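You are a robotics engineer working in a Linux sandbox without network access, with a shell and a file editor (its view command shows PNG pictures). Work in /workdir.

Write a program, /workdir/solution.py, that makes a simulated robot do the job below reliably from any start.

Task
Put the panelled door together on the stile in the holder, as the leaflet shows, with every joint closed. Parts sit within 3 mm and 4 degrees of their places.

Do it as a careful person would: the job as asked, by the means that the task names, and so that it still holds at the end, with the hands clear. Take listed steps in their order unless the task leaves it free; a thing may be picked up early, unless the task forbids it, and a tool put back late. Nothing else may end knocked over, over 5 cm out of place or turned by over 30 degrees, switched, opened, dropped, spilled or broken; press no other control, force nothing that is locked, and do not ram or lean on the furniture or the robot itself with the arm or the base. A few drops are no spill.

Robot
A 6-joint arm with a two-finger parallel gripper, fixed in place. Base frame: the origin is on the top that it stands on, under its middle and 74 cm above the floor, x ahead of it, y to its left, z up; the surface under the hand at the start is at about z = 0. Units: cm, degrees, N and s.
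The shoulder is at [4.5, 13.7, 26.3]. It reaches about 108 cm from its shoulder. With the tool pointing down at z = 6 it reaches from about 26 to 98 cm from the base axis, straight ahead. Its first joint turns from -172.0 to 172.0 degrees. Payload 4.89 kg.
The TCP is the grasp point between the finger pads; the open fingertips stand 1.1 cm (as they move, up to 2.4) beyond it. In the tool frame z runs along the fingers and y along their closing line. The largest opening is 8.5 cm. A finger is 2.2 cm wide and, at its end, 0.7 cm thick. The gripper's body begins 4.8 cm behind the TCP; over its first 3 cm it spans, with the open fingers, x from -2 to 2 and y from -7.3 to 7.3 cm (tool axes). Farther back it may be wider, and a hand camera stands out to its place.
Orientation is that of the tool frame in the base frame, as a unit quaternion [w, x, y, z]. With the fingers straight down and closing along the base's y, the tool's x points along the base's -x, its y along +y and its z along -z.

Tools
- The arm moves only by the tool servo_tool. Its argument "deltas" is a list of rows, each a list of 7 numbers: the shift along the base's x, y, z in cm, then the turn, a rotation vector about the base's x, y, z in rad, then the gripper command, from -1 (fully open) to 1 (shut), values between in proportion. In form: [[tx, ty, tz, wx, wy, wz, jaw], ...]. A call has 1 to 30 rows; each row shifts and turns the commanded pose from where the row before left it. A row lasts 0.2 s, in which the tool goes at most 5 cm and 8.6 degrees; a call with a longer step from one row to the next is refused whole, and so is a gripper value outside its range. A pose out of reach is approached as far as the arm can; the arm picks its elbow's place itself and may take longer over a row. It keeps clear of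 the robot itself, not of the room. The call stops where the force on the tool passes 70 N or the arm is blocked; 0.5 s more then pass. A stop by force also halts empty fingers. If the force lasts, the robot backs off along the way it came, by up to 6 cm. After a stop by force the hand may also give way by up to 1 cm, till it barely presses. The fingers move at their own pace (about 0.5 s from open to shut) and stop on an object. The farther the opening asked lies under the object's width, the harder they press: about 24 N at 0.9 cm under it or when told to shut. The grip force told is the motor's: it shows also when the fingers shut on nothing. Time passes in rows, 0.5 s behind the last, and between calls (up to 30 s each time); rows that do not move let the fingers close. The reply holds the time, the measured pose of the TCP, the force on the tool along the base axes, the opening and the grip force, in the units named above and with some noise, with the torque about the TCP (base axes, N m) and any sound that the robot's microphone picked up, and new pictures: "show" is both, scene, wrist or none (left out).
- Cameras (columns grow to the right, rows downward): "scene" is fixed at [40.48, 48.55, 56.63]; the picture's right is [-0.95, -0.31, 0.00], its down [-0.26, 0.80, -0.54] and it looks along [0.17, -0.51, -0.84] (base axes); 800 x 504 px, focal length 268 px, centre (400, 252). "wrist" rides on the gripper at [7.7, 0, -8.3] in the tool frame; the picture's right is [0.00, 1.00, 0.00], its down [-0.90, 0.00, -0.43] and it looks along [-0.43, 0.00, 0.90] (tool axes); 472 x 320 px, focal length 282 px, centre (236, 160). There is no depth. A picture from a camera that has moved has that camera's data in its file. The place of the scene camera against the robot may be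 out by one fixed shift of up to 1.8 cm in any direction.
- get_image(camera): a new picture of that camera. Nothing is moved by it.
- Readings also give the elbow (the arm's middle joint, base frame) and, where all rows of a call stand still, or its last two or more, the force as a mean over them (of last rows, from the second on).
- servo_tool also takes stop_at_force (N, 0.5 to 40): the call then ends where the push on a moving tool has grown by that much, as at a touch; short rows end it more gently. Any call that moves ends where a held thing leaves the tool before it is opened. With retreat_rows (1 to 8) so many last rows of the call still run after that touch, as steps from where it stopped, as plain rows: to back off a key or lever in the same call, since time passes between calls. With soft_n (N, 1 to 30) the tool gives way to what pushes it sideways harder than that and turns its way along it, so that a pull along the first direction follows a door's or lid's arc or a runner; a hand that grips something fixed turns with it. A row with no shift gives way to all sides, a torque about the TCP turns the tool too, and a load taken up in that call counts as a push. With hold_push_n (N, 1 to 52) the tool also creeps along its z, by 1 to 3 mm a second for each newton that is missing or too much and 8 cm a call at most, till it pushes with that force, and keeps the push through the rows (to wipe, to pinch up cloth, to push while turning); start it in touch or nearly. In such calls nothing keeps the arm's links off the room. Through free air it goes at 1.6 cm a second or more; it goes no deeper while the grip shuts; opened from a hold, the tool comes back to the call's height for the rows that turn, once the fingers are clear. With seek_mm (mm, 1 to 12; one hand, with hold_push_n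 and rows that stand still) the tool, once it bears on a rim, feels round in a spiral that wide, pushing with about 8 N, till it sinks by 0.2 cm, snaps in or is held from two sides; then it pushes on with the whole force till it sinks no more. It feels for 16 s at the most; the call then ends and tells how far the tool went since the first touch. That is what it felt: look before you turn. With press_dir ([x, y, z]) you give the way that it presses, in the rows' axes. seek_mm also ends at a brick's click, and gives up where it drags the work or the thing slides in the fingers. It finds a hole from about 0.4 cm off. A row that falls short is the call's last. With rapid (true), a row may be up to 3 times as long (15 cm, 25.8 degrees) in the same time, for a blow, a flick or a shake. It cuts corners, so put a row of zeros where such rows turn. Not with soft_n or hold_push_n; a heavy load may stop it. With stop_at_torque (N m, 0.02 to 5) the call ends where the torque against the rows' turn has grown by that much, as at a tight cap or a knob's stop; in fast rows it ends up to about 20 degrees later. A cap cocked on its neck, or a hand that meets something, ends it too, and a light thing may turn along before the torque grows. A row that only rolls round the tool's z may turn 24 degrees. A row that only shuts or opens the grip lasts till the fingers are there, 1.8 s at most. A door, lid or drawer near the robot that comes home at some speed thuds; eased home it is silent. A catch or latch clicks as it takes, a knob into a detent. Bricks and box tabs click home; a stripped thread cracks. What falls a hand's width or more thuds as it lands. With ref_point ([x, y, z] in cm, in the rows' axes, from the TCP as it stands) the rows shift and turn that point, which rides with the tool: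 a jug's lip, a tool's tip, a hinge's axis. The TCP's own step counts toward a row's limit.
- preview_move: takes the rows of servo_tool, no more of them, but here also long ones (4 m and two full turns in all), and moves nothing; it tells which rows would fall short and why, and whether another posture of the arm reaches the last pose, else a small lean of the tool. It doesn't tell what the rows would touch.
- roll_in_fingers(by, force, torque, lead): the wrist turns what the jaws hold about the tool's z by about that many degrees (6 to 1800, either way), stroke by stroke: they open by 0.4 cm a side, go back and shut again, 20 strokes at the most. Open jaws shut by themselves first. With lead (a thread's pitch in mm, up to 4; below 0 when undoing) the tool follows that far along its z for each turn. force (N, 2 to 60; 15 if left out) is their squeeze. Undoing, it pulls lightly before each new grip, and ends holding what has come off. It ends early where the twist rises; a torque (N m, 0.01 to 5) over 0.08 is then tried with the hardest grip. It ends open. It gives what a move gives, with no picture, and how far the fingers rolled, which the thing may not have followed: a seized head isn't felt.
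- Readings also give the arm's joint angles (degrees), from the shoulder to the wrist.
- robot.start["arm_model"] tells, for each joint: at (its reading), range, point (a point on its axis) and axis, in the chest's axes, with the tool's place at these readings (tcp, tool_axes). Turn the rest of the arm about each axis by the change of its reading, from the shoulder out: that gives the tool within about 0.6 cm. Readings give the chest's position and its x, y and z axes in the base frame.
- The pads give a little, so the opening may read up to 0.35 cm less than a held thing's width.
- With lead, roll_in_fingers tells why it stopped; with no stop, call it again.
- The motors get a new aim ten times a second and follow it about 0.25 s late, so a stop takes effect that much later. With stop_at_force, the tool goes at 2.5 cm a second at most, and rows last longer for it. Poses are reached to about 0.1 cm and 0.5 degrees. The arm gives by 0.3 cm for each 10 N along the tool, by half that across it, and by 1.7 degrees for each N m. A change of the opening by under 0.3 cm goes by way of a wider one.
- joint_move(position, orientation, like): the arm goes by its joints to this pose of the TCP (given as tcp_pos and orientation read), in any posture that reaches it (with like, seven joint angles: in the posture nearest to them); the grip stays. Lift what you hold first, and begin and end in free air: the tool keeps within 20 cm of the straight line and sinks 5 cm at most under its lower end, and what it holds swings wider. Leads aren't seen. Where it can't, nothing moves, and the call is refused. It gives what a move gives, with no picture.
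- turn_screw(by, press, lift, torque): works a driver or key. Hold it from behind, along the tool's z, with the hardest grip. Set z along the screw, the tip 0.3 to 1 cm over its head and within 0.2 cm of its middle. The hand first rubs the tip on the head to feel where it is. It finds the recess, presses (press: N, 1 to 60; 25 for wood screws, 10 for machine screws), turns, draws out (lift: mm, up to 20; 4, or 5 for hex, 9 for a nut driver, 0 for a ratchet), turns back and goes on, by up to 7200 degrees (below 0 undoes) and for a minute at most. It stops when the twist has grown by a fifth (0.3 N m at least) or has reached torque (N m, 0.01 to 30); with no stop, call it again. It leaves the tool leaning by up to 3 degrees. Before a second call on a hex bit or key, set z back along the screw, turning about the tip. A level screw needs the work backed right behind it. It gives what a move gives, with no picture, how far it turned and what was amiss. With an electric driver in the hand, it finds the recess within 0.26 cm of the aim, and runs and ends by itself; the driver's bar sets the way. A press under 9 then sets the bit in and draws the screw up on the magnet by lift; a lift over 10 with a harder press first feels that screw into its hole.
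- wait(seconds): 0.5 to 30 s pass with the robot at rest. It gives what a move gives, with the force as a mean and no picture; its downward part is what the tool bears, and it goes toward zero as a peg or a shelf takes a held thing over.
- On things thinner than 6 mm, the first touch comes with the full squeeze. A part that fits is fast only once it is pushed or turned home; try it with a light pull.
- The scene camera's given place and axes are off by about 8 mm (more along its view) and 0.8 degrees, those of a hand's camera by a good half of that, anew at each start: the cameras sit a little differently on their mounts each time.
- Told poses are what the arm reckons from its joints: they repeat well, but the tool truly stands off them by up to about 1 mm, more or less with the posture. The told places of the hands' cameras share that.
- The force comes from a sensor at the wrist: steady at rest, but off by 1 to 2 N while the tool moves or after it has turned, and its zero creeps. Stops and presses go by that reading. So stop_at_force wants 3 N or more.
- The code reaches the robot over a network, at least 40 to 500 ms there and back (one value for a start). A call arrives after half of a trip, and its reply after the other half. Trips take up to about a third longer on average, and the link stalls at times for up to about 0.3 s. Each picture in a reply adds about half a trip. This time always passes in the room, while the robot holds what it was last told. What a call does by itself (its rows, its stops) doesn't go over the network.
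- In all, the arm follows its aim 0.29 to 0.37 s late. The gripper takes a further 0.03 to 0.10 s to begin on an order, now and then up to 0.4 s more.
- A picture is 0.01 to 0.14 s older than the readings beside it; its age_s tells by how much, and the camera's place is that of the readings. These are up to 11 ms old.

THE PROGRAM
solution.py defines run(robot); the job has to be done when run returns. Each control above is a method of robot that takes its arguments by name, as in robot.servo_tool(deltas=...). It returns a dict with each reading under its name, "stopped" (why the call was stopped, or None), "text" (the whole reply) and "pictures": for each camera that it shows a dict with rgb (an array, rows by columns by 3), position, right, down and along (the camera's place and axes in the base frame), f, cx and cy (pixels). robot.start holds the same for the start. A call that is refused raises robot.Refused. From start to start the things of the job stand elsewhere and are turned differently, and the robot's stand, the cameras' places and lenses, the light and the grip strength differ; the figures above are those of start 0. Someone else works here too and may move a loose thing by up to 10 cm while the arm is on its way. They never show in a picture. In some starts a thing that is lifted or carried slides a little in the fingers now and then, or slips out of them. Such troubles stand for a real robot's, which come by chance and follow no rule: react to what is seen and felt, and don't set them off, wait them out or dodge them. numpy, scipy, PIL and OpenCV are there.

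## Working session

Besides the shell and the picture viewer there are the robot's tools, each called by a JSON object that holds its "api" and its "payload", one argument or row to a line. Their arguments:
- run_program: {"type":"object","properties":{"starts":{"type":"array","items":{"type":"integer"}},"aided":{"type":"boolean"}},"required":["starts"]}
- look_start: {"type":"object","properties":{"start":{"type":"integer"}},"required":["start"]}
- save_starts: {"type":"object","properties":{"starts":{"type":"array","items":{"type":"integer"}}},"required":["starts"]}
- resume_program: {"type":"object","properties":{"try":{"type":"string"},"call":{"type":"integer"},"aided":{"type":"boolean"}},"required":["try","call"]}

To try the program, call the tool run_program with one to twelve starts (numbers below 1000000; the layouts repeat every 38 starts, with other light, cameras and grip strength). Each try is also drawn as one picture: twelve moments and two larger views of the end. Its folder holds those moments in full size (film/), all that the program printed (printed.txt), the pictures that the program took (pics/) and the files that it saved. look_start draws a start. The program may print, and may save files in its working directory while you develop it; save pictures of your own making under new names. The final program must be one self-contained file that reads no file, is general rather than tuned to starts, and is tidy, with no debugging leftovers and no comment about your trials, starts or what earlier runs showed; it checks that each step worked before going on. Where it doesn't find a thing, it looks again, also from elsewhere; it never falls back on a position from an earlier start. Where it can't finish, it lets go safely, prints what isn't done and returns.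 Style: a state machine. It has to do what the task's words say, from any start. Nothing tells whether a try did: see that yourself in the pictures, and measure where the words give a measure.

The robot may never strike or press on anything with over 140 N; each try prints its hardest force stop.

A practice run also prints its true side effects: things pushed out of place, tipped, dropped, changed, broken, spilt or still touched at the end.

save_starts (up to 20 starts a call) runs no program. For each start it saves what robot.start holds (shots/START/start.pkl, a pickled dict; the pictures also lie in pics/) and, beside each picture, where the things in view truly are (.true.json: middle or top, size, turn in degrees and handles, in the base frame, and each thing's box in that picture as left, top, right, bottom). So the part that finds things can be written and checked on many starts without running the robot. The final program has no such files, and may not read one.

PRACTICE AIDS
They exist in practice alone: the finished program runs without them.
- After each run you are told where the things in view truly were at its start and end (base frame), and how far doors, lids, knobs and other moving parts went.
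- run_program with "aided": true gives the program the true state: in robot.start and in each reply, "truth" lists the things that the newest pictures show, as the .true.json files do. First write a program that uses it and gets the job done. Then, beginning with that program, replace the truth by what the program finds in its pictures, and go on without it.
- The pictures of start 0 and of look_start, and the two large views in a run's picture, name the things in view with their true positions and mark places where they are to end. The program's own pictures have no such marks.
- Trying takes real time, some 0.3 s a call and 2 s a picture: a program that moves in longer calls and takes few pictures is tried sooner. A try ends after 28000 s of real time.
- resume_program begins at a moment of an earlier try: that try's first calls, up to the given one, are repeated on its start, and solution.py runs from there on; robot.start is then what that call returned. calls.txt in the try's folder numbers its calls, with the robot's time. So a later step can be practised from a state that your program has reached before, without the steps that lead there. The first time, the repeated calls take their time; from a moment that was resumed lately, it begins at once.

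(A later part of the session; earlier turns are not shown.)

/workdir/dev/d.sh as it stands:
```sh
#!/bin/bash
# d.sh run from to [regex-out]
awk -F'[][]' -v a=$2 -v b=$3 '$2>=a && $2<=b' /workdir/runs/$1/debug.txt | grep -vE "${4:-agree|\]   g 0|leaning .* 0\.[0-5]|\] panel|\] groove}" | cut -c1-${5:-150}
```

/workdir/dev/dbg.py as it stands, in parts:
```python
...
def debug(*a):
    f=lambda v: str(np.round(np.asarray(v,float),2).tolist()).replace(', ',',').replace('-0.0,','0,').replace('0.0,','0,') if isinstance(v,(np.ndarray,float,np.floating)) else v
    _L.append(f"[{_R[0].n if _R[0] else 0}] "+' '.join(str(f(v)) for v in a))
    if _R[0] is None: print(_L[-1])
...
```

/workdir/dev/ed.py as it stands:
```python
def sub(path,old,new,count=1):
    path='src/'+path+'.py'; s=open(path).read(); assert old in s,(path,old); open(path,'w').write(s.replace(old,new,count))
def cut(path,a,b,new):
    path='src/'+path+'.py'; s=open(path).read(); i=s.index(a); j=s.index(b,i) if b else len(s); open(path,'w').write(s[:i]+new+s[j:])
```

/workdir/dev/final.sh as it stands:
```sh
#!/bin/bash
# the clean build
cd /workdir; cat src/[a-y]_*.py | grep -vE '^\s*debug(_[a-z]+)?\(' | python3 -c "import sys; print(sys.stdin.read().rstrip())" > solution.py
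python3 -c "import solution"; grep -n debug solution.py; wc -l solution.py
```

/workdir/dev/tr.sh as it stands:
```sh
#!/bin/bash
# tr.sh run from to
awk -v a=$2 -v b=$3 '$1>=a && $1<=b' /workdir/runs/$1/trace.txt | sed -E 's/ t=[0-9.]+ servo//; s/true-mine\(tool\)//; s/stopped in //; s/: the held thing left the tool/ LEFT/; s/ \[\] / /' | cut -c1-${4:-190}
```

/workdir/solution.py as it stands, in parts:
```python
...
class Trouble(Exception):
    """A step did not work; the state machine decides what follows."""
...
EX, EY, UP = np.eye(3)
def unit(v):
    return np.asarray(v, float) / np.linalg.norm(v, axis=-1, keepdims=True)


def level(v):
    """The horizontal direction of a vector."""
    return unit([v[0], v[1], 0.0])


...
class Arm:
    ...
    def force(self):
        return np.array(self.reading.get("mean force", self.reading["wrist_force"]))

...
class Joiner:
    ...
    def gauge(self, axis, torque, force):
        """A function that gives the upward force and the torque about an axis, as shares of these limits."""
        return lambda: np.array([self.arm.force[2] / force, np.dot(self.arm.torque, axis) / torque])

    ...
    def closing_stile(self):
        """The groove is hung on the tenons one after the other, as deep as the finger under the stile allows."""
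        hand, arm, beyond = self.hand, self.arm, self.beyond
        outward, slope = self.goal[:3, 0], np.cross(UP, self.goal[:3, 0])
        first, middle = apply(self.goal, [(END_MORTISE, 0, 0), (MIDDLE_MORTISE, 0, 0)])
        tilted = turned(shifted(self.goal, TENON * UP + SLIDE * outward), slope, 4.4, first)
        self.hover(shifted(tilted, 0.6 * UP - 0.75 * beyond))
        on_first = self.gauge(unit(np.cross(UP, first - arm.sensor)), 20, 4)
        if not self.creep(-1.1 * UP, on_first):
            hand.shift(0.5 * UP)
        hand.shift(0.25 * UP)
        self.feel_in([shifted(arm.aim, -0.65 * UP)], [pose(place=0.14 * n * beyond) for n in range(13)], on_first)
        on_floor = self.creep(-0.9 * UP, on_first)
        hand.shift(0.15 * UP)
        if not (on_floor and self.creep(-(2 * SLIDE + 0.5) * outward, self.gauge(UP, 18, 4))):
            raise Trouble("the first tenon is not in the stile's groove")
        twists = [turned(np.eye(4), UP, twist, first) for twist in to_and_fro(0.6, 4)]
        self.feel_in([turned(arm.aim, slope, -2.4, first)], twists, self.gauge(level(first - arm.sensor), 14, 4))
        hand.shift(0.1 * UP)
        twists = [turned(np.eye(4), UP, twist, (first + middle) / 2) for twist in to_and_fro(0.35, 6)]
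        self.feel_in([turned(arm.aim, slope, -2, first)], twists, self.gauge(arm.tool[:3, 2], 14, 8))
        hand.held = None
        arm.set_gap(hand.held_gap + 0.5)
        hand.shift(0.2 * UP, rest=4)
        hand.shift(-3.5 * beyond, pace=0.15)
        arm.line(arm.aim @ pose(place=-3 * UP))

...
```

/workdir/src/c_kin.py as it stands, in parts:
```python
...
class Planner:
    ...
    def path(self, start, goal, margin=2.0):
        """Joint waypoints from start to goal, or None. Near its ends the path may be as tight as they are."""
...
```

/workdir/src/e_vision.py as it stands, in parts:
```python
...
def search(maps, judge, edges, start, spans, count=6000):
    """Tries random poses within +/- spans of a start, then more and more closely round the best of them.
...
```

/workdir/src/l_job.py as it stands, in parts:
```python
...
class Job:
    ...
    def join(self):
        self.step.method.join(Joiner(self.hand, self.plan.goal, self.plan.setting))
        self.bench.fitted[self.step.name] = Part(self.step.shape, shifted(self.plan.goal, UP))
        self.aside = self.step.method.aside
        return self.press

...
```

```bash
cd /workdir && cat src/l_job.py
```

```text
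# ---------------------------------------------------------------------------------------------
# The job
# ---------------------------------------------------------------------------------------------

ATTEMPTS, PATIENCE = 20, 3600  # for one part; seconds for the whole job
HOME = (-0.5, 0.28)  # how far above its place the top of a part may be felt


@dataclass
class Method:
    """How a kind of part is joined."""
    join: callable
    stroke: tuple  # from and to which height above its place it is lowered
    grasps: tuple  # the depths, leans and shifts of its grasps
    press_at: tuple  # where along it the fingertips press it home
    regrip: tuple  # how deep it is gripped again if it stands high, and along which axis it is then worked
    aside: float = 0.0  # how far along that axis from its place the joining leaves it


@dataclass
class Step:
    """One part of the leaflet, with its place in the door's frame and the half turns that it may have there."""
    name: str
    shape: Shape
    place: tuple
    turns: str
    method: Method


STILE_LEANS = (0, 15, -15, 30, -30, 38, 45, 52)
RAIL_LEANS = (45, 37, 53, 30, 60, 22, 15, -30, -22, -15)
INTO_HOLDER = Method(Joiner.first_stile, (7, 0), ((1.75,), STILE_LEANS, (0, 2, -2, 5, -5, 8, -8)), (0, 15, -15), (1.5, EX))
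INTO_MORTISE = Method(Joiner.rail, (5, 0), ((1.75,), RAIL_LEANS, (0, 2, -2)), (0,), (4, EX))
INTO_GROOVES = Method(Joiner.panel, (19, 0), ((5,), (0, 15, -15, 22, 30), (0, 1.5, -1.5)), (0,), (5, EY))
ONTO_TENONS = Method(Joiner.closing_stile, (5, 2.2), ((1.1,), STILE_LEANS, (-2.5, -5, -8, 7.5)),
                     (MIDDLE_MORTISE, END_MORTISE, -END_MORTISE), (2, EX), -0.25)
STEPS = [
    Step("first stile", STILE, (0, 0, 0), "-", INTO_HOLDER),
    Step("middle rail", RAIL, (MIDDLE_MORTISE, 0, 8), "-xyz", INTO_MORTISE),
    Step("end rail by the short panel", RAIL, (END_MORTISE, 0, 8), "yz", INTO_MORTISE),
    Step("end rail by the long panel", RAIL, (-END_MORTISE, 0, 8), "-x", INTO_MORTISE),
    Step("long panel", LONG_PANEL, (-6, 0, 7.95), "-xyz", INTO_GROOVES),
    Step("short panel", SHORT_PANEL, (9.5, 0, 7.95), "-xyz", INTO_GROOVES),
    Step("closing stile", STILE, (0, 0, 16), "x", ONTO_TENONS),
]


class Job:
    """A state machine. Each state is a method that returns the next one; Trouble in a state leads to recover.

    find_holder -> survey -> choose -> take -> join -> press -> accept -> choose ... -> withdraw
    From choose, a part that lies badly goes through rearrange, scoop or upend, and a lost one through
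    feel_for_part. From press, a stile that does not go home goes through take_off.
    """

    def __init__(self, robot):
        self.bench = Bench()
        self.hand = Hand(robot, self.bench)
        self.surveyor, self.rescuer = Surveyor(self.hand), Rescuer(self.hand)
        self.step, self.part, self.plan = STEPS[0], None, None
        self.aside = 0.0
        self.origins = {}
        self.checked, self.doubted = set(), []
        self.attempts = collections.Counter()

    def run(self):
        state = self.find_holder
        while state:
            debug_state(self, state)
            try:
                state = state()
            except Trouble as trouble:
                print(f"{state.__name__}: {trouble}")
                debug("TROUBLE", trouble)
                if state in (self.join, self.press):  # the standing rails may have been knocked
                    self.doubted = [step for step in STEPS if step.shape is RAIL and step.name in self.checked]
                state = None if state == self.withdraw else self.again(self.recover)
        left = [step.name for step in STEPS if step.name not in self.checked]
        print(f"Not done: {', '.join(left)}." if left else "The door is together, and every joint was felt closed.")

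    def again(self, state):
        """The given state, unless the next part has taken too many attempts or the job too long."""
        self.attempts[len(self.bench.fitted)] += 1
        hopeful = self.attempts[len(self.bench.fitted)] < ATTEMPTS and self.hand.arm.reading["clock"] < PATIENCE
        return state if hopeful else self.withdraw

    @property
    def goals(self):
        bench = self.bench
        door = shifted(bench.holder @ HALF_TURN["z"], SEAT * UP) if bench.door is None else bench.door
        return [door @ pose(place=self.step.place) @ HALF_TURN[turn] for turn in self.step.turns]

    def plan_for(self, part, start=None):
        method = self.step.method
        return self.hand.plan_transfer(part, grasps_for(part, *method.grasps), self.goals, method.stroke, start)

    def candidates(self):
        """The loose parts that are, or may be, the one for this step, each read as far as it can be."""
        step, surveyor = self.step, self.surveyor
        if step.shape is RAIL:
            twin = step.name == "middle rail"
            return [rail for rail in surveyor.read_rails() if not rail.read or rail.grooves[-1] == twin]
        if step.shape is STILE:
            stiles = [stile for stile in self.bench.loose_of(STILE) if not stile.lies_flat] or self.bench.loose_of(STILE)
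            for stile in stiles:
                surveyor.read_stile(stile)
            return stiles
        surveyor.look_in_rack(*[shape for shape in PANELS if shape.name not in self.checked])
        return self.bench.loose_of(step.shape)

    def find_holder(self):
        self.surveyor.find_holder()
        self.surveyor.find_leaflet()
        return self.survey

    def survey(self):
        self.surveyor.survey(self.step.shape)
        return self.choose

    def choose(self):
        """Picks the next step of the leaflet, the part for it, and the way to get that part."""
        bench = self.bench
        self.step = next((step for step in STEPS if step.name not in self.checked), None)
        self.part = max((part for part in bench.loose if part.askew), key=lambda part: part.place[2], default=None)
        if self.step is None:
            return self.withdraw
        if self.part:
            return self.rearrange
        if self.step.name in bench.fitted:
            return self.press
        lost = self.step.name in self.origins and bench.missing(self.step.shape)
        if self.doubted and not lost:
            self.step = self.doubted.pop()
            self.checked.discard(self.step.name)
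            return self.press
        parts = [] if lost else self.candidates()
        if not parts:
            return self.feel_for_part
        self.part = min(parts, key=lambda part: (not part.read, np.linalg.norm(part.place)))
        if self.part.shape in PANELS and self.part.lies_flat:
            return self.scoop
        if self.step is STEPS[0] and self.part.lies_flat and self.part.read:
            return self.upend
        options = [(part, self.plan_for(part)) for part in parts if part.read or part.shape in PANELS]
        options = [(part, plan) for part, plan in options if plan]
        if not options:
            return self.rearrange
        self.part, self.plan = min(options, key=lambda option: option[1].cost)
        return self.take

    def rearrange(self):
        """Moves a part that lies askew, cannot be read or cannot be taken straight to the door."""
        part, rescuer = self.part, self.rescuer
        if part.shape in PANELS:
            moved = rescuer.free_panel(part, self.origins.get(part.shape.name))
        elif part.shape is STILE and not part.lies_flat and (self.bench.fitted or not (part.read or part.askew)):
            moved = rescuer.relay(part, rolls=(45, -45))
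        else:
            moved = rescuer.relay(part, lambda spot: not part.read or self.plan_for(part, spot))
            moved = moved or (not part.lies_flat and rescuer.relay(part, rolls=(45, -45)))
        if not (moved or rescuer.drag_clear(part)):
            raise Trouble(f"the arm cannot get at the {part.shape.name}")
        return self.again(self.survey)

    def scoop(self):
        self.plan = self.rescuer.raise_panel(self.part, self.goals, self.step.method.stroke)
        return self.join if self.plan else self.again(self.survey)

    def upend(self):
        for stile in self.bench.loose_of(STILE):
            self.part, self.plan = stile, stile.read and self.rescuer.upend(stile, self.goals, self.step.method.stroke)
            if self.plan:
                return self.take
        if not any(self.rescuer.relay(stile) for stile in self.bench.loose_of(STILE)):
            raise Trouble("the arm cannot get at a stile")
        return self.again(self.survey)

    def feel_for_part(self):
        """A part that is nowhere to be seen may have slipped into its place."""
        step = self.step
        if step.name in self.origins:
            excess = Joiner(self.hand, self.goals[0]).press(step.shape, 0, start=step.method.stroke[0])
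            if excess > HOME[0]:
                self.bench.fitted[step.name] = Part(step.shape, shifted(self.goals[0], excess * UP))
                return self.press
        raise Trouble(f"the {step.name} was not found")

    def take(self):
        """Picks the part up. A panel that has dropped back into the rack may stand high, so its top is felt first."""
        part = self.part
        if part.shape in PANELS and self.step.name in self.origins:
            part.pose = shifted(part.pose, max(Joiner(self.hand, part.pose).press(part.shape, 0, force=3), 0) * UP)
        self.origins.setdefault(self.step.name, part.pose)
        self.hand.take(part, self.plan)
        return self.join

    def join(self):
        self.step.method.join(Joiner(self.hand, self.plan.goal, self.plan.setting))
        self.bench.fitted[self.step.name] = Part(self.step.shape, shifted(self.plan.goal, UP))
        self.aside = self.step.method.aside
        return self.press

    def press(self):
        """Presses the set part home, and feels by its height that its joints are closed."""
        bench, step, goal = self.bench, self.step, self.goals[0]
        joiner, (first, *others) = Joiner(self.hand, goal), step.method.press_at
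        for attempt in range(3):
            excess = joiner.press(step.shape, first)
            debug_pose(joiner, "pressed")
            if excess < HOME[0]:
                del bench.fitted[step.name]
                raise Trouble(f"the {step.name} is not in its place")
            if excess < HOME[1] and all(HOME[0] < joiner.press(step.shape, x) < HOME[1] for x in others):
                bench.fitted[step.name].pose = goal
                return self.accept
            if attempt < 2 and excess >= HOME[1]:
                slant = joiner.slant(step.shape, others[-1], first) if attempt and others else 0
                aside, self.aside = self.aside, 0
                joiner.work_home(excess, slant, aside, *step.method.regrip)
        if step.shape is STILE:
            bench.fitted[step.name].pose = shifted(goal, excess * UP)
            return self.again(self.take_off)
        raise Trouble(f"the {step.name} does not go home")

    def take_off(self):
        """A stile that does not go home is laid on the bench, to be read and set afresh."""
        print(f"the {self.step.name} does not go home and is taken off again")
        self.part = self.bench.fitted.pop(self.step.name)
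        self.part.askew = True
        self.bench.loose.append(self.part)
        return self.rearrange

    def accept(self):
        """Ticks off a step. The first stile, as it is seen in the holder, gives the places of all other parts."""
        if self.step is STEPS[0]:
            stile = self.bench.fitted[self.step.name]
            self.surveyor.read_stile(stile)
            if not stile.read:
                raise Trouble("the stile in the holder cannot be read")
            self.bench.door = stile.pose
        self.checked.add(self.step.name)
        return self.choose

    def put_back(self):
        """Lifts the held part clear of the door and lays it where it came from, or in the open."""
        hand, part = self.hand, self.hand.held
        hand.arm.relax()
        clear = self.goals[0][2, 3] + self.step.method.stroke[0] + 2
        hand.arm.line(shifted(hand.arm.aim, max(clear - hand.carried[2, 3], 1) * UP), pace=0.5)
        hand.check(None)
        if part.shape in PANELS and part.shape.name in self.origins:
            slots = [self.origins[part.shape.name] @ turn for turn in HALF_TURN.values()]
            hand.lay(min(slots, key=lambda slot: remoteness(slot, part.pose) + 50 * hand.tool_for(slot)[2, 2]))
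        else:
            hand.lay(next(iter(self.bench.free_spots(part, 3, 15)), part.pose) if part.askew else part.pose)

    def recover(self):
        """Frees the hand, and looks over the bench again."""
        hand, arm = self.hand, self.hand.arm
        if hand.held:
            self.put_back()
        elif arm.jaw > -1:
            arm.open_to(arm.gap + 1)
            arm.line(arm.aim @ pose(place=-6 * UP), pace=1.0)
        for name in self.origins.keys() - self.checked:
            self.bench.fitted.pop(name, None)
        return self.survey if self.bench.holder is not None else self.find_holder

    def withdraw(self):
        """Sets down whatever is still held, and takes the hand up and away."""
        hand = self.hand
        if hand.held:
            with contextlib.suppress(Trouble):
                self.put_back()
        if hand.held:
            hand.touch(-hand.carried[2, 3] * UP, 5, pace=0.3)
            hand.release()
        hand.arm.open_to(max(hand.arm.gap + 1, 3))
        hand.arm.line(shifted(hand.arm.aim, np.clip(40 - hand.arm.aim[2, 3], 0, 15) * UP))


def run(robot):
    Job(robot).run()
```

```bash
cd /workdir && dev/tr.sh 070_start132 662 740 150 | awk 'NR<36 || NR%3==0'; dev/d.sh 070_start132 667 694 'agree' 100
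```

```text
662 5 p=[36.87,11.09,5.16] F=[0.0,-0.1,-2.4] M=[0.03,-0.01,-0.02] g=4.0/32.5  =[0.17,-0.01,0.14] y-135.0 t90 z[2.0,4.0]
663 4 p=[36.87,11.05,10.72] F=[-0.3,0.5,-2.5] M=[-0.04,-0.02,0.05] g=4.0/32.6  =[-0.05,0.02,0.28] y-135.0 t90 z[6.6,10.0]
664 28 p=[46.42,8.03,24.12] F=[0.4,-2.7,-0.8] M=[0.16,-0.13,-0.17] g=4.0/32.4  =[-0.08,-0.06,0.24] y-133.0 t176 z[20.6,27.1]
665 2 p=[46.44,8.02,23.08] F=[0.0,-2.2,-0.2] M=[0.26,-0.14,-0.09] g=4.0/33.5  =[-0.05,0.0,0.23] y-133.0 t176 z[19.5,26.1]
666 2 p=[46.44,8.02,23.08] F=[0.3,-2.3,-0.2] M=[0.26,-0.13,-0.14] g=4.0/33.1  =[-0.05,0.0,0.23] y-133.0 t176 z[19.5,26.1]
667 2 p=[46.44,8.02,23.06] F=[0.2,-2.9,-0.1] M=[0.28,-0.15,-0.13] g=4.0/33.1  =[-0.05,-0.06,0.23] y-133.0 t175 z[19.3,26.2]
668 4 p=[46.44,8.02,23.06] F=[0.3,-3.2,-0.3] M=[0.25,-0.14,-0.15] g=4.0/33.0  =[-0.05,-0.06,0.23] y-133.0 t175 z[19.3,26.2]
669 4 p=[46.44,8.04,23.01] F=[0.0,-2.8,-0.5] M=[0.21,-0.15,-0.11] g=4.0/32.9  =[-0.05,-0.01,0.26] y-133.0 t175 z[19.3,26.1]
670 4 p=[46.45,8.03,22.86] F=[0.3,-2.7,0.1] M=[0.3,-0.15,-0.15] g=4.0/32.9  =[-0.04,-0.06,0.24] y-133.0 t175 z[19.1,26.0]
671 4 p=[46.46,8.02,22.74] F=[0.6,-2.5,-0.1] M=[0.27,-0.15,-0.2] g=4.0/32.3  =[-0.03,0.02,0.24] y-133.0 t175 z[19.0,25.9]
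672 4 p=[46.46,8.04,22.67] F=[0.6,-2.0,0.3] M=[0.31,-0.15,-0.18] g=4.0/32.5  =[-0.03,-0.05,0.26] y-133.0 t175 z[18.9,25.8]
673 4 p=[46.44,8.04,22.54] F=[0.4,-2.4,-0.3] M=[0.24,-0.12,-0.18] g=4.0/32.3  =[-0.05,0.02,0.26] y-133.0 t175 z[18.8,25.7]
674 4 p=[46.46,8.03,22.41] F=[0.4,-2.4,-0.6] M=[0.15,-0.1,-0.19] g=4.0/32.9  =[-0.03,-0.01,0.25] y-133.0 t175 z[18.7,25.5]
675 4 p=[46.46,8.03,22.39] F=[0.2,-2.0,-0.3] M=[0.14,-0.07,-0.16] g=4.0/32.4  =[-0.03,-0.02,0.25] y-133.0 t175 z[18.7,25.5]
676 4 p=[46.46,8.04,22.2] F=[0.6,-2.4,-1.0] M=[0.08,-0.08,-0.23] g=4.0/33.3  =[-0.03,-0.02,0.26] y-133.0 t175 z[18.5,25.3]
677 4 p=[46.47,8.05,22.1] F=[0.3,-2.8,-0.7] M=[0.17,-0.11,-0.18] g=4.0/32.6  =[-0.02,-0.02,0.27] y-133.0 t175 z[18.4,25.2]
678 4 p=[46.44,8.02,22.03] F=[0.8,-3.1,-0.6] M=[0.17,-0.1,-0.25] g=4.0/32.7  =[-0.05,0.01,0.24] y-133.0 t175 z[18.3,25.2]
679 1 p=[46.44,8.02,22.04] F=[0.9,-2.7,-0.4] M=[0.21,-0.11,-0.26] g=4.0/32.6  =[-0.05,0.02,0.24] y-133.0 t175 z[18.3,25.2]
680 1 p=[46.43,8.04,22.44] F=[0.4,-2.3,-0.4] M=[0.21,-0.12,-0.2] g=4.0/32.3  =[-0.07,-0.05,0.25] y-133.0 t176 z[18.9,25.5]
681 1 p=[46.44,8.07,22.74] F=[1.2,-2.7,-1.1] M=[0.13,-0.1,-0.28] g=4.0/32.8  =[-0.06,-0.05,0.28] y-133.0 t176 z[19.2,25.7]
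682 4 p=[46.44,8.07,22.73] F=[0.8,-3.0,-0.6] M=[0.19,-0.11,-0.23] g=4.0/32.9  =[-0.06,0.04,0.29] y-133.0 t176 z[19.2,25.7]
683 4 p=[46.43,8.06,22.65] F=[1.0,-2.8,-1.2] M=[0.13,-0.11,-0.26] g=4.0/32.7  =[-0.07,-0.04,0.27] y-133.0 t176 z[19.1,25.7]
684 4 p=[46.46,8.05,22.53] F=[0.6,-2.6,0.2] M=[0.32,-0.13,-0.2] g=4.0/32.7  =[-0.04,0.04,0.27] y-133.0 t176 z[19.0,25.5]
685 4 p=[46.44,8.06,22.38] F=[0.8,-3.1,-0.2] M=[0.27,-0.15,-0.23] g=4.0/32.3  =[-0.06,-0.01,0.27] y-133.0 t176 z[18.8,25.4]
686 4 p=[46.46,8.07,22.32] F=[1.1,-2.8,-0.5] M=[0.21,-0.12,-0.26] g=4.0/32.6  =[-0.04,0.03,0.29] y-133.0 t176 z[18.8,25.3]
687 4 p=[46.44,8.08,22.18] F=[0.9,-2.8,-0.6] M=[0.2,-0.13,-0.23] g=4.0/32.5  =[-0.06,-0.01,0.29] y-133.0 t176 z[18.6,25.2]
688 4 p=[46.47,8.07,22.06] F=[1.1,-2.7,-0.3] M=[0.25,-0.12,-0.27] g=4.0/33.4  =[-0.03,-0.03,0.29] y-133.0 t176 z[18.5,25.1]
689 4 p=[46.47,8.07,22.05] F=[1.3,-2.8,0.0] M=[0.3,-0.13,-0.3] g=4.0/32.7  =[-0.03,-0.04,0.29] y-133.0 t176 z[18.5,25.1]
690 4 p=[46.47,8.07,22.02] F=[0.5,-2.8,0.0] M=[0.29,-0.13,-0.17] g=4.0/32.8  =[-0.03,0.03,0.29] y-133.0 t176 z[18.4,25.0]
691 4 p=[46.46,8.05,21.89] F=[0.2,-2.9,0.0] M=[0.29,-0.14,-0.14] g=4.0/32.2  =[-0.04,0.0,0.27] y-133.0 t176 z[18.3,24.9]
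692 4 p=[46.46,8.1,21.74] F=[0.6,-3.5,-0.8] M=[0.17,-0.12,-0.2] g=4.0/32.9  =[-0.05,-0.05,0.31] y-133.0 t176 z[18.2,24.8]
693 4 p=[46.46,7.99,21.65] F=[1.0,-2.0,1.3] M=[-0.21,0.12,-0.25] g=4.0/32.7  =[-0.03,-0.02,0.21] y-133.0 t176 z[18.2,24.6]
694 1 p=[46.44,8.0,21.77] F=[0.7,-1.9,0.2] M=[-0.08,0.02,-0.21] g=4.0/32.7  =[-0.05,-0.02,0.21] y-133.0 t176 z[18.2,24.8]
695 1 p=[46.44,7.99,21.93] F=[1.1,-1.2,-1.5] M=[0.06,-0.1,-0.27] g=4.0/33.5  =[-0.04,0.01,0.21] y-133.0 t175 z[18.2,25.1]
696 4 p=[46.44,7.99,21.92] F=[0.7,-1.5,-1.8] M=[0.01,-0.1,-0.22] g=4.0/32.8  =[-0.04,-0.0,0.21] y-133.0 t175 z[18.2,25.1]
697 4 p=[46.53,8.14,21.9] F=[0.8,-2.8,-1.2] M=[0.11,-0.11,-0.25] g=4.0/32.4  =[-0.07,-0.03,0.26] y-133.0 t175 z[18.1,25.0]
700 4 p=[46.77,8.39,21.95] F=[0.3,-3.1,-0.7] M=[0.19,-0.13,-0.17] g=4.0/33.2  =[-0.11,0.03,0.2] y-133.0 t175 z[18.2,25.1]
703 4 p=[46.94,8.53,21.88] F=[0.5,-2.1,-0.7] M=[0.16,-0.1,-0.19] g=4.0/32.9  =[-0.06,-0.04,0.25] y-133.0 t175 z[18.1,25.0]
706 4 p=[47.22,8.81,21.88] F=[1.4,-2.8,-0.4] M=[0.19,-0.1,-0.33] g=4.0/32.3  =[-0.08,-0.04,0.22] y-133.0 t175 z[18.1,25.0]
709 4 p=[47.48,9.06,21.93] F=[0.6,-3.0,-0.2] M=[0.26,-0.14,-0.22] g=4.0/32.9  =[-0.12,-0.0,0.27] y-133.0 t175 z[18.2,25.0]
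712 4 p=[47.72,9.34,21.86] F=[0.3,-3.0,-0.6] M=[0.2,-0.12,-0.18] g=4.0/32.4  =[-0.08,-0.06,0.25] y-133.0 t175 z[18.1,25.0]
715 4 p=[47.99,9.58,21.95] F=[0.8,-2.4,-1.7] M=[0.07,-0.11,-0.25] g=4.0/33.1  =[-0.09,0.02,0.19] y-133.0 t175 z[18.2,25.1]
718 4 p=[48.16,9.74,21.93] F=[-0.6,-3.4,-0.7] M=[0.07,-0.1,-0.13] g=4.0/32.7  =[-0.14,0.01,0.25] y-133.0 t175 z[18.2,25.0]
721 4 p=[48.21,9.78,21.87] F=[0.4,-4.2,0.2] M=[0.0,-0.05,-0.31] g=4.0/33.0  =[-0.09,-0.03,0.19] y-133.0 t176 z[18.3,24.9]
724 4 p=[48.19,9.78,21.76] F=[0.5,-3.2,2.4] M=[-0.06,0.05,-0.31] g=4.0/32.4  =[-0.11,0.02,0.19] y-133.0 t176 z[18.4,24.7]
727 2 p=[48.2,9.8,21.88] F=[0.2,-3.0,0.3] M=[0.0,-0.07,-0.25] g=4.0/32.7  =[-0.11,-0.0,0.21] y-133.0 t176 z[18.3,24.9]
730 4 p=[48.04,9.85,21.77] F=[0.1,-3.6,3.0] M=[-0.17,0.0,-0.37] g=4.0/32.4  =[-0.12,0.01,0.25] y-132.0 t176 z[18.4,24.7]
733 4 p=[48.09,9.9,21.6] F=[-0.8,-4.0,5.7] M=[-0.32,0.1,-0.22] g=4.0/32.5  =[-0.07,0.01,0.2] y-133.0 t177 z[18.6,24.3]
736 4 p=[48.06,9.95,21.45] F=[-0.4,-4.3,6.2] M=[-0.45,0.17,-0.27] g=4.0/32.9  =[-0.11,0.03,0.25] y-133.0 t178 z[18.8,23.9]
739 4 p=[48.14,9.95,21.26] F=[-1.1,-3.0,7.6] M=[-0.56,0.22,-0.17] g=4.0/33.1  =[-0.04,-0.01,0.25] y-133.0 t179 z[19.1,23.4]
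[667] hover 0 off [-2.19,0.74,3.57] [0.28,-4.73,0.08] true [-2.35,0.56,3.62] 175
[668]   g 0 0 0.0 0.0 [-2.19,0.74,3.57] [0.28,-4.73,0.08]
[669]   g 0 1 0.0 -0.0 [-2.17,0.76,3.52] [0.28,-4.73,0.08]
[670]   g 0 2 0.0 0.0 [-2.18,0.74,3.37] [0.28,-4.73,0.08]
[671]   g 0 3 0.0 0.0 [-2.18,0.73,3.25] [0.28,-4.73,0.08]
[672]   g 0 4 0.1 -0.0 [-2.16,0.74,3.18] [0.28,-4.73,0.08]
[673]   g 0 5 -0.0 -0.0 [-2.17,0.76,3.05] [0.28,-4.73,0.08]
[674]   g 0 6 -0.1 -0.3 [-2.17,0.73,2.92] [0.28,-4.73,0.08]
[675]   g 0 7 -0.1 -0.6 [-2.17,0.73,2.91] [0.22,-4.66,0.08]
[676]   g 0 8 -0.2 -0.3 [-2.16,0.74,2.72] [0.22,-4.66,0.08]
[677]   g 0 9 -0.2 0.1 [-2.15,0.74,2.61] [0.28,-4.73,0.08]
[678]   g 0 10 0.0 0.1 [-2.19,0.74,2.54] [0.28,-4.73,0.08]
[679] crept 0 off [-2.19,0.74,2.55] [0.28,-4.73,0.08] true [-2.35,0.56,2.52] 175
[682]   g 0 0 0.0 0.0 [-2.16,0.78,3.28] [0.19,-4.26,0.0]
[683]   g 0 1 -0.0 0.1 [-2.17,0.78,3.2] [0.19,-4.26,0.0]
[684]   g 0 2 0.2 0.1 [-2.16,0.75,3.08] [0.19,-4.26,0.0]
[685]   g 0 3 0.1 0.1 [-2.17,0.77,2.93] [0.19,-4.26,0.0]
[686]   g 0 4 0.0 -0.0 [-2.14,0.77,2.87] [0.19,-4.26,0.0]
[687]   g 0 5 0.0 -0.0 [-2.15,0.79,2.73] [0.19,-4.26,0.0]
[688]   g 0 6 0.0 -0.0 [-2.14,0.76,2.61] [0.19,-4.26,0.0]
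[688] felt in 0 off [-2.14,0.76,2.61] [0.19,-4.26,0.0] true [-2.35,0.56,2.62] 176
[689]   g 0 0 0.0 0.0 [-2.14,0.76,2.6] [0.19,-4.26,0.0]
[690]   g 0 1 0.0 -0.1 [-2.14,0.76,2.57] [0.19,-4.26,0.0]
[691]   g 0 2 0.0 -0.0 [-2.16,0.75,2.44] [0.19,-4.26,0.0]
[692]   g 0 3 -0.2 -0.1 [-2.12,0.79,2.29] [0.19,-4.26,0.0]
[693]   g 1 4 0.2 -3.6 [-2.2,0.71,2.21] [0.21,-4.03,0.0]
[694] crept 4 off [-2.21,0.73,2.31] [0.18,-4.38,0.08] true [-2.35,0.56,2.32] 176
```

```bash
cd /workdir && cat > dev/t_cs.py <<'E'
import glob,re,sys,os
for f in sorted(glob.glob('runs/0[567]*_start*/debug.txt')):
    run=f.split('/')[1]
    if int(run[:3])<int(sys.argv[1]): continue
    L=open(f).read().split('\n'); T={}
    if os.path.exists(f.replace('debug','trace')):
        T={l.split()[0]:l for l in open(f.replace('debug','trace')) if l.strip()}
    for i,l in enumerate(L):
        if '== join closing' in l:
            out=[]
            for m in L[i+1:]:
                if '== ' in m and 'press' not in m: break
                if 'hover' in m:
                    c=re.match(r'\[(\d+)\]',m).group(1); off=eval(re.search(r'off (\[.*?\])',m).group(1)); tr=re.search(r'true (\[.*?\])',m)
                    if tr:
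                        tr=eval(tr.group(1)); y=re.search(r' y(-?[\d.]+)',T.get(c,''))
                        out.append('dx%.1f dy%.2f yaw%s'%(tr[0]-off[0],(tr[1]-off[1])*(-1 if off[1]>0 else 1), (float(y.group(1))+22.5)%45-22.5 if y else '?'))
                elif 'crept' in m: out.append('c'+m.split()[2])
                elif 'felt in' in m: out.append('f'+m.split()[3])
                elif '] press' in m: out.append('p'+m.split()[3])
                elif 'TROUBLE' in m: out.append(m.split('TROUBLE')[1][:40])
            print(run[:3],run[9:],' '.join(out)[:110])
E
python dev/t_cs.py 58
```

```text
060 101  the stile slipped out of the fingers
060 101 dx-0.1 dy-0.08 yaw0.0 c6 f5 c4 c23 f0 f0 p1.17 p-0.02 p-0.01 p-0.02
066 105 dx-0.1 dy-0.19 yaw0.0 c4 f7 c4 c21 f0 f0 p1.25 p0.05 p0.07 p0.1
066 107 dx-0.1 dy-0.02 yaw0.0 c5 f5 c4 c21 f0 f0 p1.27 p0.07 p0.06 p0.07
066 108  the stile slipped out of the fingers
066 108 dx-0.1 dy0.44 yaw6.0 c5 f3 c5 c0  the first tenon is not in the stile's g
066 108 dx-0.1 dy-0.02 yaw0.0 c5 f4 c4 c19 f2 f0 p0.03 p0.03 p0.02
066 109 dx-0.1 dy-0.07 yaw0.0 c5 f5 c4 c24 f0 f0 p1.19 p-0.02 p-0.03 p-0.01
066 112 dx0.1 dy-0.15 yaw0.0 c5 f5 c4 c21 f0 f2 p0.07 p0.06 p0.07
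066 113 dx-0.0 dy-0.09 yaw0.0 c6 f6 c4 c23 f0 f3 p0.06 p0.08 p0.07
066 114 dx0.0 dy-0.09 yaw0.0 c5 f5 c4 c22 f0 f2 p1.32 p0.11 p0.1 p0.12
066 115 dx-0.3 dy-0.10 yaw0.0 c4 f6 c4 c24 f0 f0 p1.23 p0.02 p0.03 p0.04
066 116 dx-0.0 dy-0.11 yaw0.0 c4 f6 c4 c21 f0 f0 p1.33 p0.13 p0.14 p0.13
066 117 dx-0.2 dy-0.03 yaw0.0 c4 f6 c4 c22 f0 f2 p1.21 p0.0 p0.01 p0.0
066 119 dx-0.0 dy0.01 yaw0.0 c7 f4 c3 c21 f3 f6 p0.06 p0.05 p0.03
067 113 dx-0.0 dy0.10 yaw2.0 c0 f0 c3 c21 f6 f0 p1.26 p0.08 p0.07 p0.07
067 120 dx-0.0 dy-0.09 yaw0.0 c7 f5 c5 c21 f0 f3 p1.17 p-0.03 p-0.03 p-0.02
067 121  the stile slipped out of the fingers
067 121 dx0.1 dy-0.17 yaw1.0 c5 f5 c4 c21 f2 f0  the arm does not reach its pose
067 122  the stile slipped out of the fingers
067 122 dx-0.0 dy0.38 yaw4.0 c5 f6 c5 c0  the first tenon is not in the stile's g
067 122 dx-0.0 dy-0.08 yaw0.0 c7 f5 c4 c23 f0 f1 p1.22 p0.03 p0.04 p0.02
067 123 dx-0.2 dy-0.09 yaw0.0 c5 f6 c4 c23 f0 f0 p1.22 p0.03 p0.03 p0.03
067 124 dx-0.2 dy-0.08 yaw0.0 c6 f5 c4 c23 f0 f0 p1.2 p-0.01 p-0.02 p0.01
067 126 dx0.1 dy-0.01 yaw0.0 c5 f4 c4 c22 f0 f2 p1.17 p-0.05 p-0.05 p-0.04
067 127 dx-0.1 dy-0.04 yaw0.0 c5 f6 c4 c21 f0 f0 p1.22 p0.01 p0.0 p0.02
067 128 dx0.1 dy-0.11 yaw0.0 c4 f7 c4 c21 f0 f0 p1.3 p0.09 p0.09 p0.09
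067 129 dx0.1 dy0.29 yaw2.0 c0 f0 c3 c21 f6 f0 p1.2 p0.02 p0.01 p0.04
067 130 dx-0.1 dy-0.10 yaw0.0 c6 f6 c4 c22 f0 f0 p1.2 p0.03 p0.02 p0.0
070 131 dx0.2 dy-0.18 yaw0.0 c4 f6 c5 c21 f0 f0 p1.28 p0.1 p0.06 p0.07
070 132  the stile slipped out of the fingers
070 132 dx-0.2 dy0.18 yaw2.0 c0 f0 c4 c23 f1 f0 p-1.05  the closing stile is not in its place
070 132 dx0.0 dy0.05 yaw0.0 c7 f5 c5 c21 f0 f0
070 133 dx-0.2 dy-0.07 yaw0.0 c5 f4 c4 c23 f0 f2 p1.24 p0.04 p0.02 p0.06
070 134 dx-0.1 dy-0.02 yaw0.0 c6 f6 c4 c21 f0 f0 p1.13 p-0.06 p-0.07 p-0.06
070 135 dx-0.0 dy-0.04 yaw0.0 c6 f6 c4 c22 f0 f0 p1.19 p0.02 p-0.0 p-0.03
070 136 dx0.1 dy-0.13 yaw0.0 c6 f5 c4 c22 f0 f0 p1.15 p-0.05 p-0.04 p-0.02
070 137 dx-0.1 dy-0.07 yaw0.0 c5 f4 c4 c21 f2 f0 p1.23 p0.04 p0.05 p0.03
070 138 dx-0.0 dy-0.07 yaw0.0 c6 f6 c3 c22 f0 f0 p1.21 p0.04 p0.02 p-0.0
070 139 dx0.0 dy-0.11 yaw-1.0 c6 f7 c3 c23 f0 f1 p1.26 p0.06 p0.07 p0.03
070 140 dx-0.2 dy0.28 yaw1.0 c4 f2 c4 c23 f0 f4 p0.03 p0.05 p0.06
070 141  the stile slipped out of the fingers
070 141 dx0.0 dy0.28 yaw1.0 c5 f2 c5 c20 f2 f4 p1.18 p-0.03 p-0.03 p-0.07
070 142 dx-0.1 dy-0.08 yaw-1.0 c7 f6 c4 c20 f0 f1 p1.21 p0.0 p0.02 p0.0
```

```bash
cd /workdir && cat > dev/t_cs2.py <<'E'
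import glob,re,sys,os
res=[]
for f in sorted(glob.glob('runs/0[567]*_start*/debug.txt')):
    run=f.split('/')[1]
    if int(run[:3])<int(sys.argv[1]): continue
    L=open(f).read().split('\n')
    if not os.path.exists(f.replace('debug','trace')): continue
    T={l.split()[0]:l for l in open(f.replace('debug','trace')) if l.strip()}
    F=lambda m: eval(re.search(r'F=(\[.*?\])',T[re.match(r'\[(\d+)\]',m).group(1)]).group(1))[2]
    for i,l in enumerate(L):
        if '== join closing' in l:
            out=[]; f0=None
            for m in L[i+1:]:
                if '== ' in m and 'press' not in m: break
                if 'hover' in m: f0=F(m)
                elif 'felt in' in m: out.append('%.0f'%(F(m)-f0))
                elif '] press' in m: out.append('p'+m.split()[3]); 
                if len(out)>=5: break
            if len(out)>=3: res.append(run[:3]+'_'+run[9:]+' '+' '.join(out[1:]))
print(' | '.join(res))
E
python dev/t_cs2.py 50
```

```text
053_100 0 0 p1.22 p0.01 | 053_101 0 9 p1.25 p0.06 | 060_101 0 4 p1.17 p-0.02 | 066_105 1 2 p1.25 p0.05 | 066_107 -0 5 p1.27 p0.07 | 066_108 0 0 p0.03 p0.03 | 066_109 0 0 p1.19 p-0.02 | 066_112 0 1 p0.07 p0.06 | 066_113 0 8 p0.06 p0.08 | 066_114 0 6 p1.32 p0.11 | 066_115 -0 0 p1.23 p0.02 | 066_116 0 2 p1.33 p0.13 | 066_117 1 1 p1.21 p0.0 | 066_119 0 14 p0.06 p0.05 | 067_113 0 5 p1.26 p0.08 | 067_120 -0 13 p1.17 p-0.03 | 067_121 0 1 | 067_122 1 9 p1.22 p0.03 | 067_123 1 1 p1.22 p0.03 | 067_124 1 5 p1.2 p-0.01 | 067_126 -1 -0 p1.17 p-0.05 | 067_127 -1 5 p1.22 p0.01 | 067_128 0 -0 p1.3 p0.09 | 067_129 1 2 p1.2 p0.02 | 067_130 0 6 p1.2 p0.03 | 070_131 1 6 p1.28 p0.1 | 070_132 8 14 p-1.05 | 070_132 0 5 | 070_133 -0 4 p1.24 p0.04 | 070_134 0 6 p1.13 p-0.06 | 070_135 1 6 p1.19 p0.02 | 070_136 1 6 p1.15 p-0.05 | 070_137 -0 2 p1.23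 p0.04 | 070_138 -0 1 p1.21 p0.04 | 070_139 0 3 p1.26 p0.06 | 070_140 -0 0 p0.03 p0.05 | 070_141 0 5 p1.18 p-0.03 | 070_142 1 10 p1.21 p0.0
```

```bash
cd /workdir && cat src/d_arm.py; cat dev/x_run.py dev/r.sh dev/x_pdrop.py
```

```text
# ---------------------------------------------------------------------------------------------
# Moving the arm
# ---------------------------------------------------------------------------------------------

SENSOR_BACK = 14.0
FELL_SHORT = "the arm does not reach its pose"


def between(start, end, pace):
    """Poses, one a row, on the straight way from start to end."""
    step = step_between(start, end)
    count = 1 + int(max(np.linalg.norm(step[:3]) / pace, np.linalg.norm(step[3:]) / min(0.1, pace / 12)))
    return [stepped(start, step * (row + 1) / count) for row in range(count)]


def eased(count):
    """Shares of a move for so many rows, starting and ending gently."""
    speeds = np.minimum(np.minimum(np.arange(count), np.arange(count)[::-1]) + 1, 3)
    return np.cumsum(speeds) / speeds.sum()


class Arm:
    """Sends rows to the robot and keeps track of the commanded pose and the last reading."""

    def __init__(self, robot):
        self.robot = robot
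        self.kinematics = Kinematics(robot.start)
        self.reading = robot.start
        self.aim = self.tool
        self.jaw, self.wanted_gap = -1.0, FULL_GAP

    @property
    def tool(self):
        return pose(Rotation.from_quat(np.roll(self.reading["orientation"], -1)).as_matrix(), self.reading["tcp_pos"])

    @property
    def joints(self):
        return np.delete(np.array(self.reading["joint angles"], float), 2)

    @property
    def gap(self):
        return self.reading["finger_gap"]

    @property
    def sensor(self):
        return apply(self.tool, -SENSOR_BACK * UP)

    @property
    def force(self):
        return np.array(self.reading.get("mean force", self.reading["wrist_force"]))

    @property
    def torque(self):
        """The torque (N cm) about the wrist's sensor, where the force reading's drift does not enter it."""
        return 100 * np.array(self.reading["moment"]) + np.cross(SENSOR_BACK * self.tool[:3, 2], self.reading["wrist_force"])

    def send(self, poses, **options):
        """Goes through the poses, one a row. Returns why the arm stopped short, or None."""
        for first in range(0, len(poses), 30):
            chunk = list(poses[first:first + 30])
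            rows = [[*step_between(a, b).tolist(), self.jaw] for a, b in zip([self.aim] + chunk, chunk)]
            try:
                self.reading = self.robot.servo_tool(deltas=rows, **options)
            except self.robot.Refused as refusal:
                raise Trouble(f"a move was refused: {refusal}") from refusal
            stopped = self.reading["stopped"] or (FELL_SHORT if "out of reach" in self.reading["text"] else None)
            self.aim = self.tool if stopped else chunk[-1]
            if stopped:
                return stopped
        return None

    def line(self, goal, pace=2.0, rest=0, **options):
        """Goes straight to a pose at so many cm a row. Returns why the arm stopped short, or None."""
        return self.send(between(self.aim, goal, pace) + [goal] * rest, **options)

    def touch(self, shift, force, pace):
        """Shifts the tool till it meets something, which it then rests against. Returns whether it did."""
        start, way = self.aim, unit(shift)
        stopped = self.line(shifted(start, shift), pace, stop_at_force=force)
        if stopped:
            self.aim = shifted(start, way * np.dot(self.tool[:3, 3] - start[:3, 3], way))
        return bool(stopped)

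    def wipe(self, goal, force):
        """Goes to a pose, but for its height, while pressing down. A thing under the fingers turns with them
        only while it slides, so a tight turn is made in strokes to and fro."""
        start, step = self.aim, step_between(self.aim, goal) * [1, 1, 0, 1, 1, 1]
        length, angle = np.linalg.norm(step.reshape(2, 3), axis=1)
        count = 1 + int(max(length / 4.5, angle / 0.13))
        back = -1.5 * (length < 2.5 * count) * level(step + 1e-6)
        for stroke in range(count):
            self.send([shifted(stepped(start, step * (stroke + share) / count), back * np.sin(np.pi * share) ** 2)
                       for share in np.arange(1, 15) / 14], hold_push_n=force, press_dir=[0, 0, -1])
            start, self.aim = (shifted(frame, (self.tool[2, 3] - frame[2, 3]) * UP) for frame in (start, self.aim))

    def follow(self, route, pace):
        """Goes through joint waypoints. Returns why the arm stopped short, or None."""
        rows = []
        for a, b in zip(route, route[1:]):
            for count in itertools.count(1 + int(np.abs(b - a).max() / (2.2 * pace))):
                tools = self.kinematics.chain(a + np.outer(np.r_[0, eased(count)], b - a))[0]
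                steps = np.array([step_between(*pair) for pair in zip(tools, tools[1:])])
                if np.linalg.norm(steps.reshape(-1, 2, 3) * [[1], [34]], axis=2).max() < pace:
                    rows.extend(tools[1:])
                    break
        stopped = self.send(between(self.aim, rows[0], pace) + rows[1:] + rows[-1:])
        self.aim = self.tool
        return stopped or (FELL_SHORT if np.abs(self.joints - route[-1]).max() > 15 else None)

    def set_gap(self, gap):
        """Sets the opening for the next rows. Fingers that open against the forearm make the arm swing over to
        another posture, so close to it they open only as far as there is room, or just enough to let go."""
        self.wanted_gap, least = gap, self.gap + 0.6 * (self.jaw == 1)
        while gap > least and self.kinematics.finger_room(self.joints, gap)[0] < 0:
            gap = max(gap - 0.25, least)
        self.jaw = float(np.clip(1 - 2 * gap / FULL_GAP, -1, 1))

    def open_to(self, gap):
        before = self.jaw
        self.set_gap(gap)
        if self.jaw != before:
            self.send([self.aim] * 4)

    def relax(self):
        """Lets the tool give way till nothing strains it."""
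        self.send([self.aim] * 8, soft_n=2)
        self.aim = self.tool


def run(robot):
    robot,job=_begin(robot)
    try: job.run()
    except _Over: print('practice time limit')
    finally: _finish(robot)
#!/bin/bash
# r.sh run call [runfile]
cd /workdir; dev/b.sh $3; python3 -c "
import pickle,base64
S=pickle.load(open('runs/$1/snap.pkl','rb')); print('_RESUME=',base64.b64encode(pickle.dumps(S[$2])))" >> solution.py
[ -n "$AT" ] && echo "_AT='$AT'" >> solution.py; true
class _Dropper:
    """practice only: opens the fingers once at a random moment of a carry"""
    def __init__(s, robot, names):
        s._r=robot; s.start=robot.start; s.Refused=robot.Refused
        s.rng=np.random.default_rng(int(abs(np.asarray(robot.start['pictures']['scene']['rgb'],float).sum())) % 99991 if robot.start.get('pictures') else _SEED)
        s.todo=names(s.rng); s.left={n:int(s.rng.integers(_LO,_HI)) for n in s.todo}; s.job=None
    def __getattr__(s,name): return getattr(s._r,name)
    def servo_tool(s,deltas,**k):
        j=s.job
        if j and j.hand.held and j.step.name in s.left and not k:
            for i,row in enumerate(deltas):
                if np.linalg.norm(row[:3])>0.3 or np.linalg.norm(row[3:6])>0.03: s.left[j.step.name]-=1
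                if s.left[j.step.name]<=0:
                    del s.left[j.step.name]; s.todo.remove(j.step.name); s.left.update({j.step.name:int(s.rng.integers(_LO,_HI))} if j.step.name in s.todo else {}); jaw=1-2*(j.hand.held_gap+1.0)/FULL_GAP
                    rows=(deltas[i:i+2]+[[0]*7]*5)[:5]
                    r=s._r.servo_tool(deltas=deltas[:i][-25:]+[[*x[:6],jaw] for x in rows]) if i<=25 else (s._r.servo_tool(deltas=deltas[:i]),s._r.servo_tool(deltas=[[*x[:6],jaw] for x in rows]))[1]
                    r=s._r.servo_tool(deltas=[[0]*6+[1]]*3); debug('EVENT injected drop at',apply(inverse(j.bench.holder),r['tcp_pos']),r['finger_gap'])
                    r['stopped']='the held thing left the tool'; return r
        return s._r.servo_tool(deltas=deltas,**k)
_SEED=1; _LO,_HI=3,30
def _NAMES(rng):
    names=[s.name for s in STEPS]
    return [names[0],names[rng.integers(1,4)],names[rng.integers(4,6)]]+[names[6]]*int(rng.random()<0.5)
def run(robot):
    d=_Dropper(robot,_NAMES); robot,job=_begin(d); d.job=job
    try: job.run()
    except _Over: print('limit')
    finally: _finish(robot)

_LO,_HI=9,27; _LIMIT=1800
STEPS=STEPS[:6]
def _NAMES(rng): return ['long panel','short panel']
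```

```bash
cd /workdir && cp -r src src_bak_070 && python - <<'E'
exec(open('dev/ed.py').read())
sub('j_join','''        on_first = self.gauge(unit(np.cross(UP, first - arm.sensor)), 20, 4)
''','''        on_first, unloaded = self.gauge(unit(np.cross(UP, first - arm.sensor)), 20, 4), arm.force[2]
''')
sub('j_join','''twists, self.gauge(level(first - arm.sensor), 14, 4))
''','''twists, self.gauge(level(first - arm.sensor), 14, 4))
        if arm.force[2] - unloaded > 4.5:
            raise Trouble("the stile rides on the rails, beside their tenons")
''')
E
dev/final.sh; cat > dev/unused.py <<'E'
import ast,re,collections
src=open('solution.py').read(); t=ast.parse(src)
words=collections.Counter(re.findall(r'[A-Za-z_]\w*',src))
names=set()
for n in ast.walk(t):
    if isinstance(n,(ast.FunctionDef,ast.ClassDef)): names.add(n.name)
    if isinstance(n,(ast.Import,ast.ImportFrom)): names|={(a.asname or a.name).split('.')[0] for a in n.names}
loads=collections.Counter([n.id for n in ast.walk(t) if isinstance(n,ast.Name) and isinstance(n.ctx,ast.Load)]+[n.attr for n in ast.walk(t) if isinstance(n,ast.Attribute) and isinstance(n.ctx,ast.Load)])
print('unused defs',[n for n in names if not loads[n] and not n.startswith('__')])
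print('unused globals',[x.id for n in t.body if isinstance(n,ast.Assign) for x in ast.walk(n.targets[0]) if isinstance(x,ast.Name) and not loads[x.id]])
print('unused attrs',{n.attr for n in ast.walk(t) if isinstance(n,ast.Attribute) and isinstance(n.ctx,ast.Store) and not loads[n.attr]})
import builtins
G=set(dir(builtins))|names|{x.id for n in t.body for x in ast.walk(n) if isinstance(n,ast.Assign) and isinstance(x,ast.Name) and isinstance(x.ctx,ast.Store)}
def tops(body):
    for n in body:
        if isinstance(n,ast.FunctionDef): yield n
        if isinstance(n,ast.ClassDef): yield from tops(n.body)
for f in tops(t.body):
    st={n.id for n in ast.walk(f) if isinstance(n,ast.Name) and isinstance(n.ctx,ast.Store)}|{a.arg for n in ast.walk(f) if isinstance(n,ast.arguments) for a in n.args+n.kwonlyargs+[x for x in (n.vararg,n.kwarg) if x]}|{n.name for n in ast.walk(f) if isinstance(n,ast.ExceptHandler) and n.name}
    ld={n.id for n in ast.walk(f) if isinstance(n,ast.Name) and isinstance(n.ctx,ast.Load)}
    if st-ld-{'_','self'}: print(f.name,'unused',st-ld-{'_','self'})
    if ld-st-G: print(f.name,'UNDEFINED',ld-st-G)
print('long lines',[i+1 for i,l in enumerate(src.split('\n')) if len(l)>130])
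E
python dev/unused.py; grep -n "#" solution.py | grep -v -- "-----" | cut -c1-170
```

```text
2289 solution.py
unused defs []
unused globals []
unused attrs set()
long lines [806, 1467, 1999]
25:# Geometry
146:# The parts. In a part's own frame x runs along the stiles, y through the door and z up the rails.
234:# The arm's build, and paths that keep it clear
429:# Moving the arm
558:# Pictures
761:# Finding things in pictures
765:LIES = {  # shape: (half size of the upper face, its height, the part's possible axes) for each way to lie
926:# What is known about the bench
1060:# The hand: looking, taking, carrying and letting go
1064:TRIED_COST, UNREACHED_COST = 1.5, 6  # added to a grasp that has failed once
1289:# Surveying the bench and reading the parts
1293:GROOVE_SIGHTS = [(20, 15), (16, 17), (24, 14), (20, 20), (24, 24), (30, 22), (38, 24)]  # distance and slope
1559:# Making the joints, by touch
1564:ON_TENONS = 12 + GROOVE_DEPTH + TENON  # how far above its place a panel would stand on the rails
1565:SLIDE = 2.0  # room left for a part that has slid in the fingers
1814:# Getting at parts that lie badly
2011:# The job
2014:ATTEMPTS, PATIENCE = 20, 3600  # for one part; seconds for the whole job
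2015:HOME = (-0.5, 0.28)  # how far above its place the top of a part may be felt
2022:    stroke: tuple  # from and to which height above its place it is lowered
2023:    grasps: tuple  # the depths, leans and shifts of its grasps
2024:    press_at: tuple  # where along it the fingertips press it home
2025:    regrip: tuple  # how deep it is gripped again if it stands high, and along which axis it is then worked
2026:    aside: float = 0.0  # how far along that axis from its place the joining leaves it
2082:                if state in (self.join, self.press):  # the standing rails may have been knocked
```

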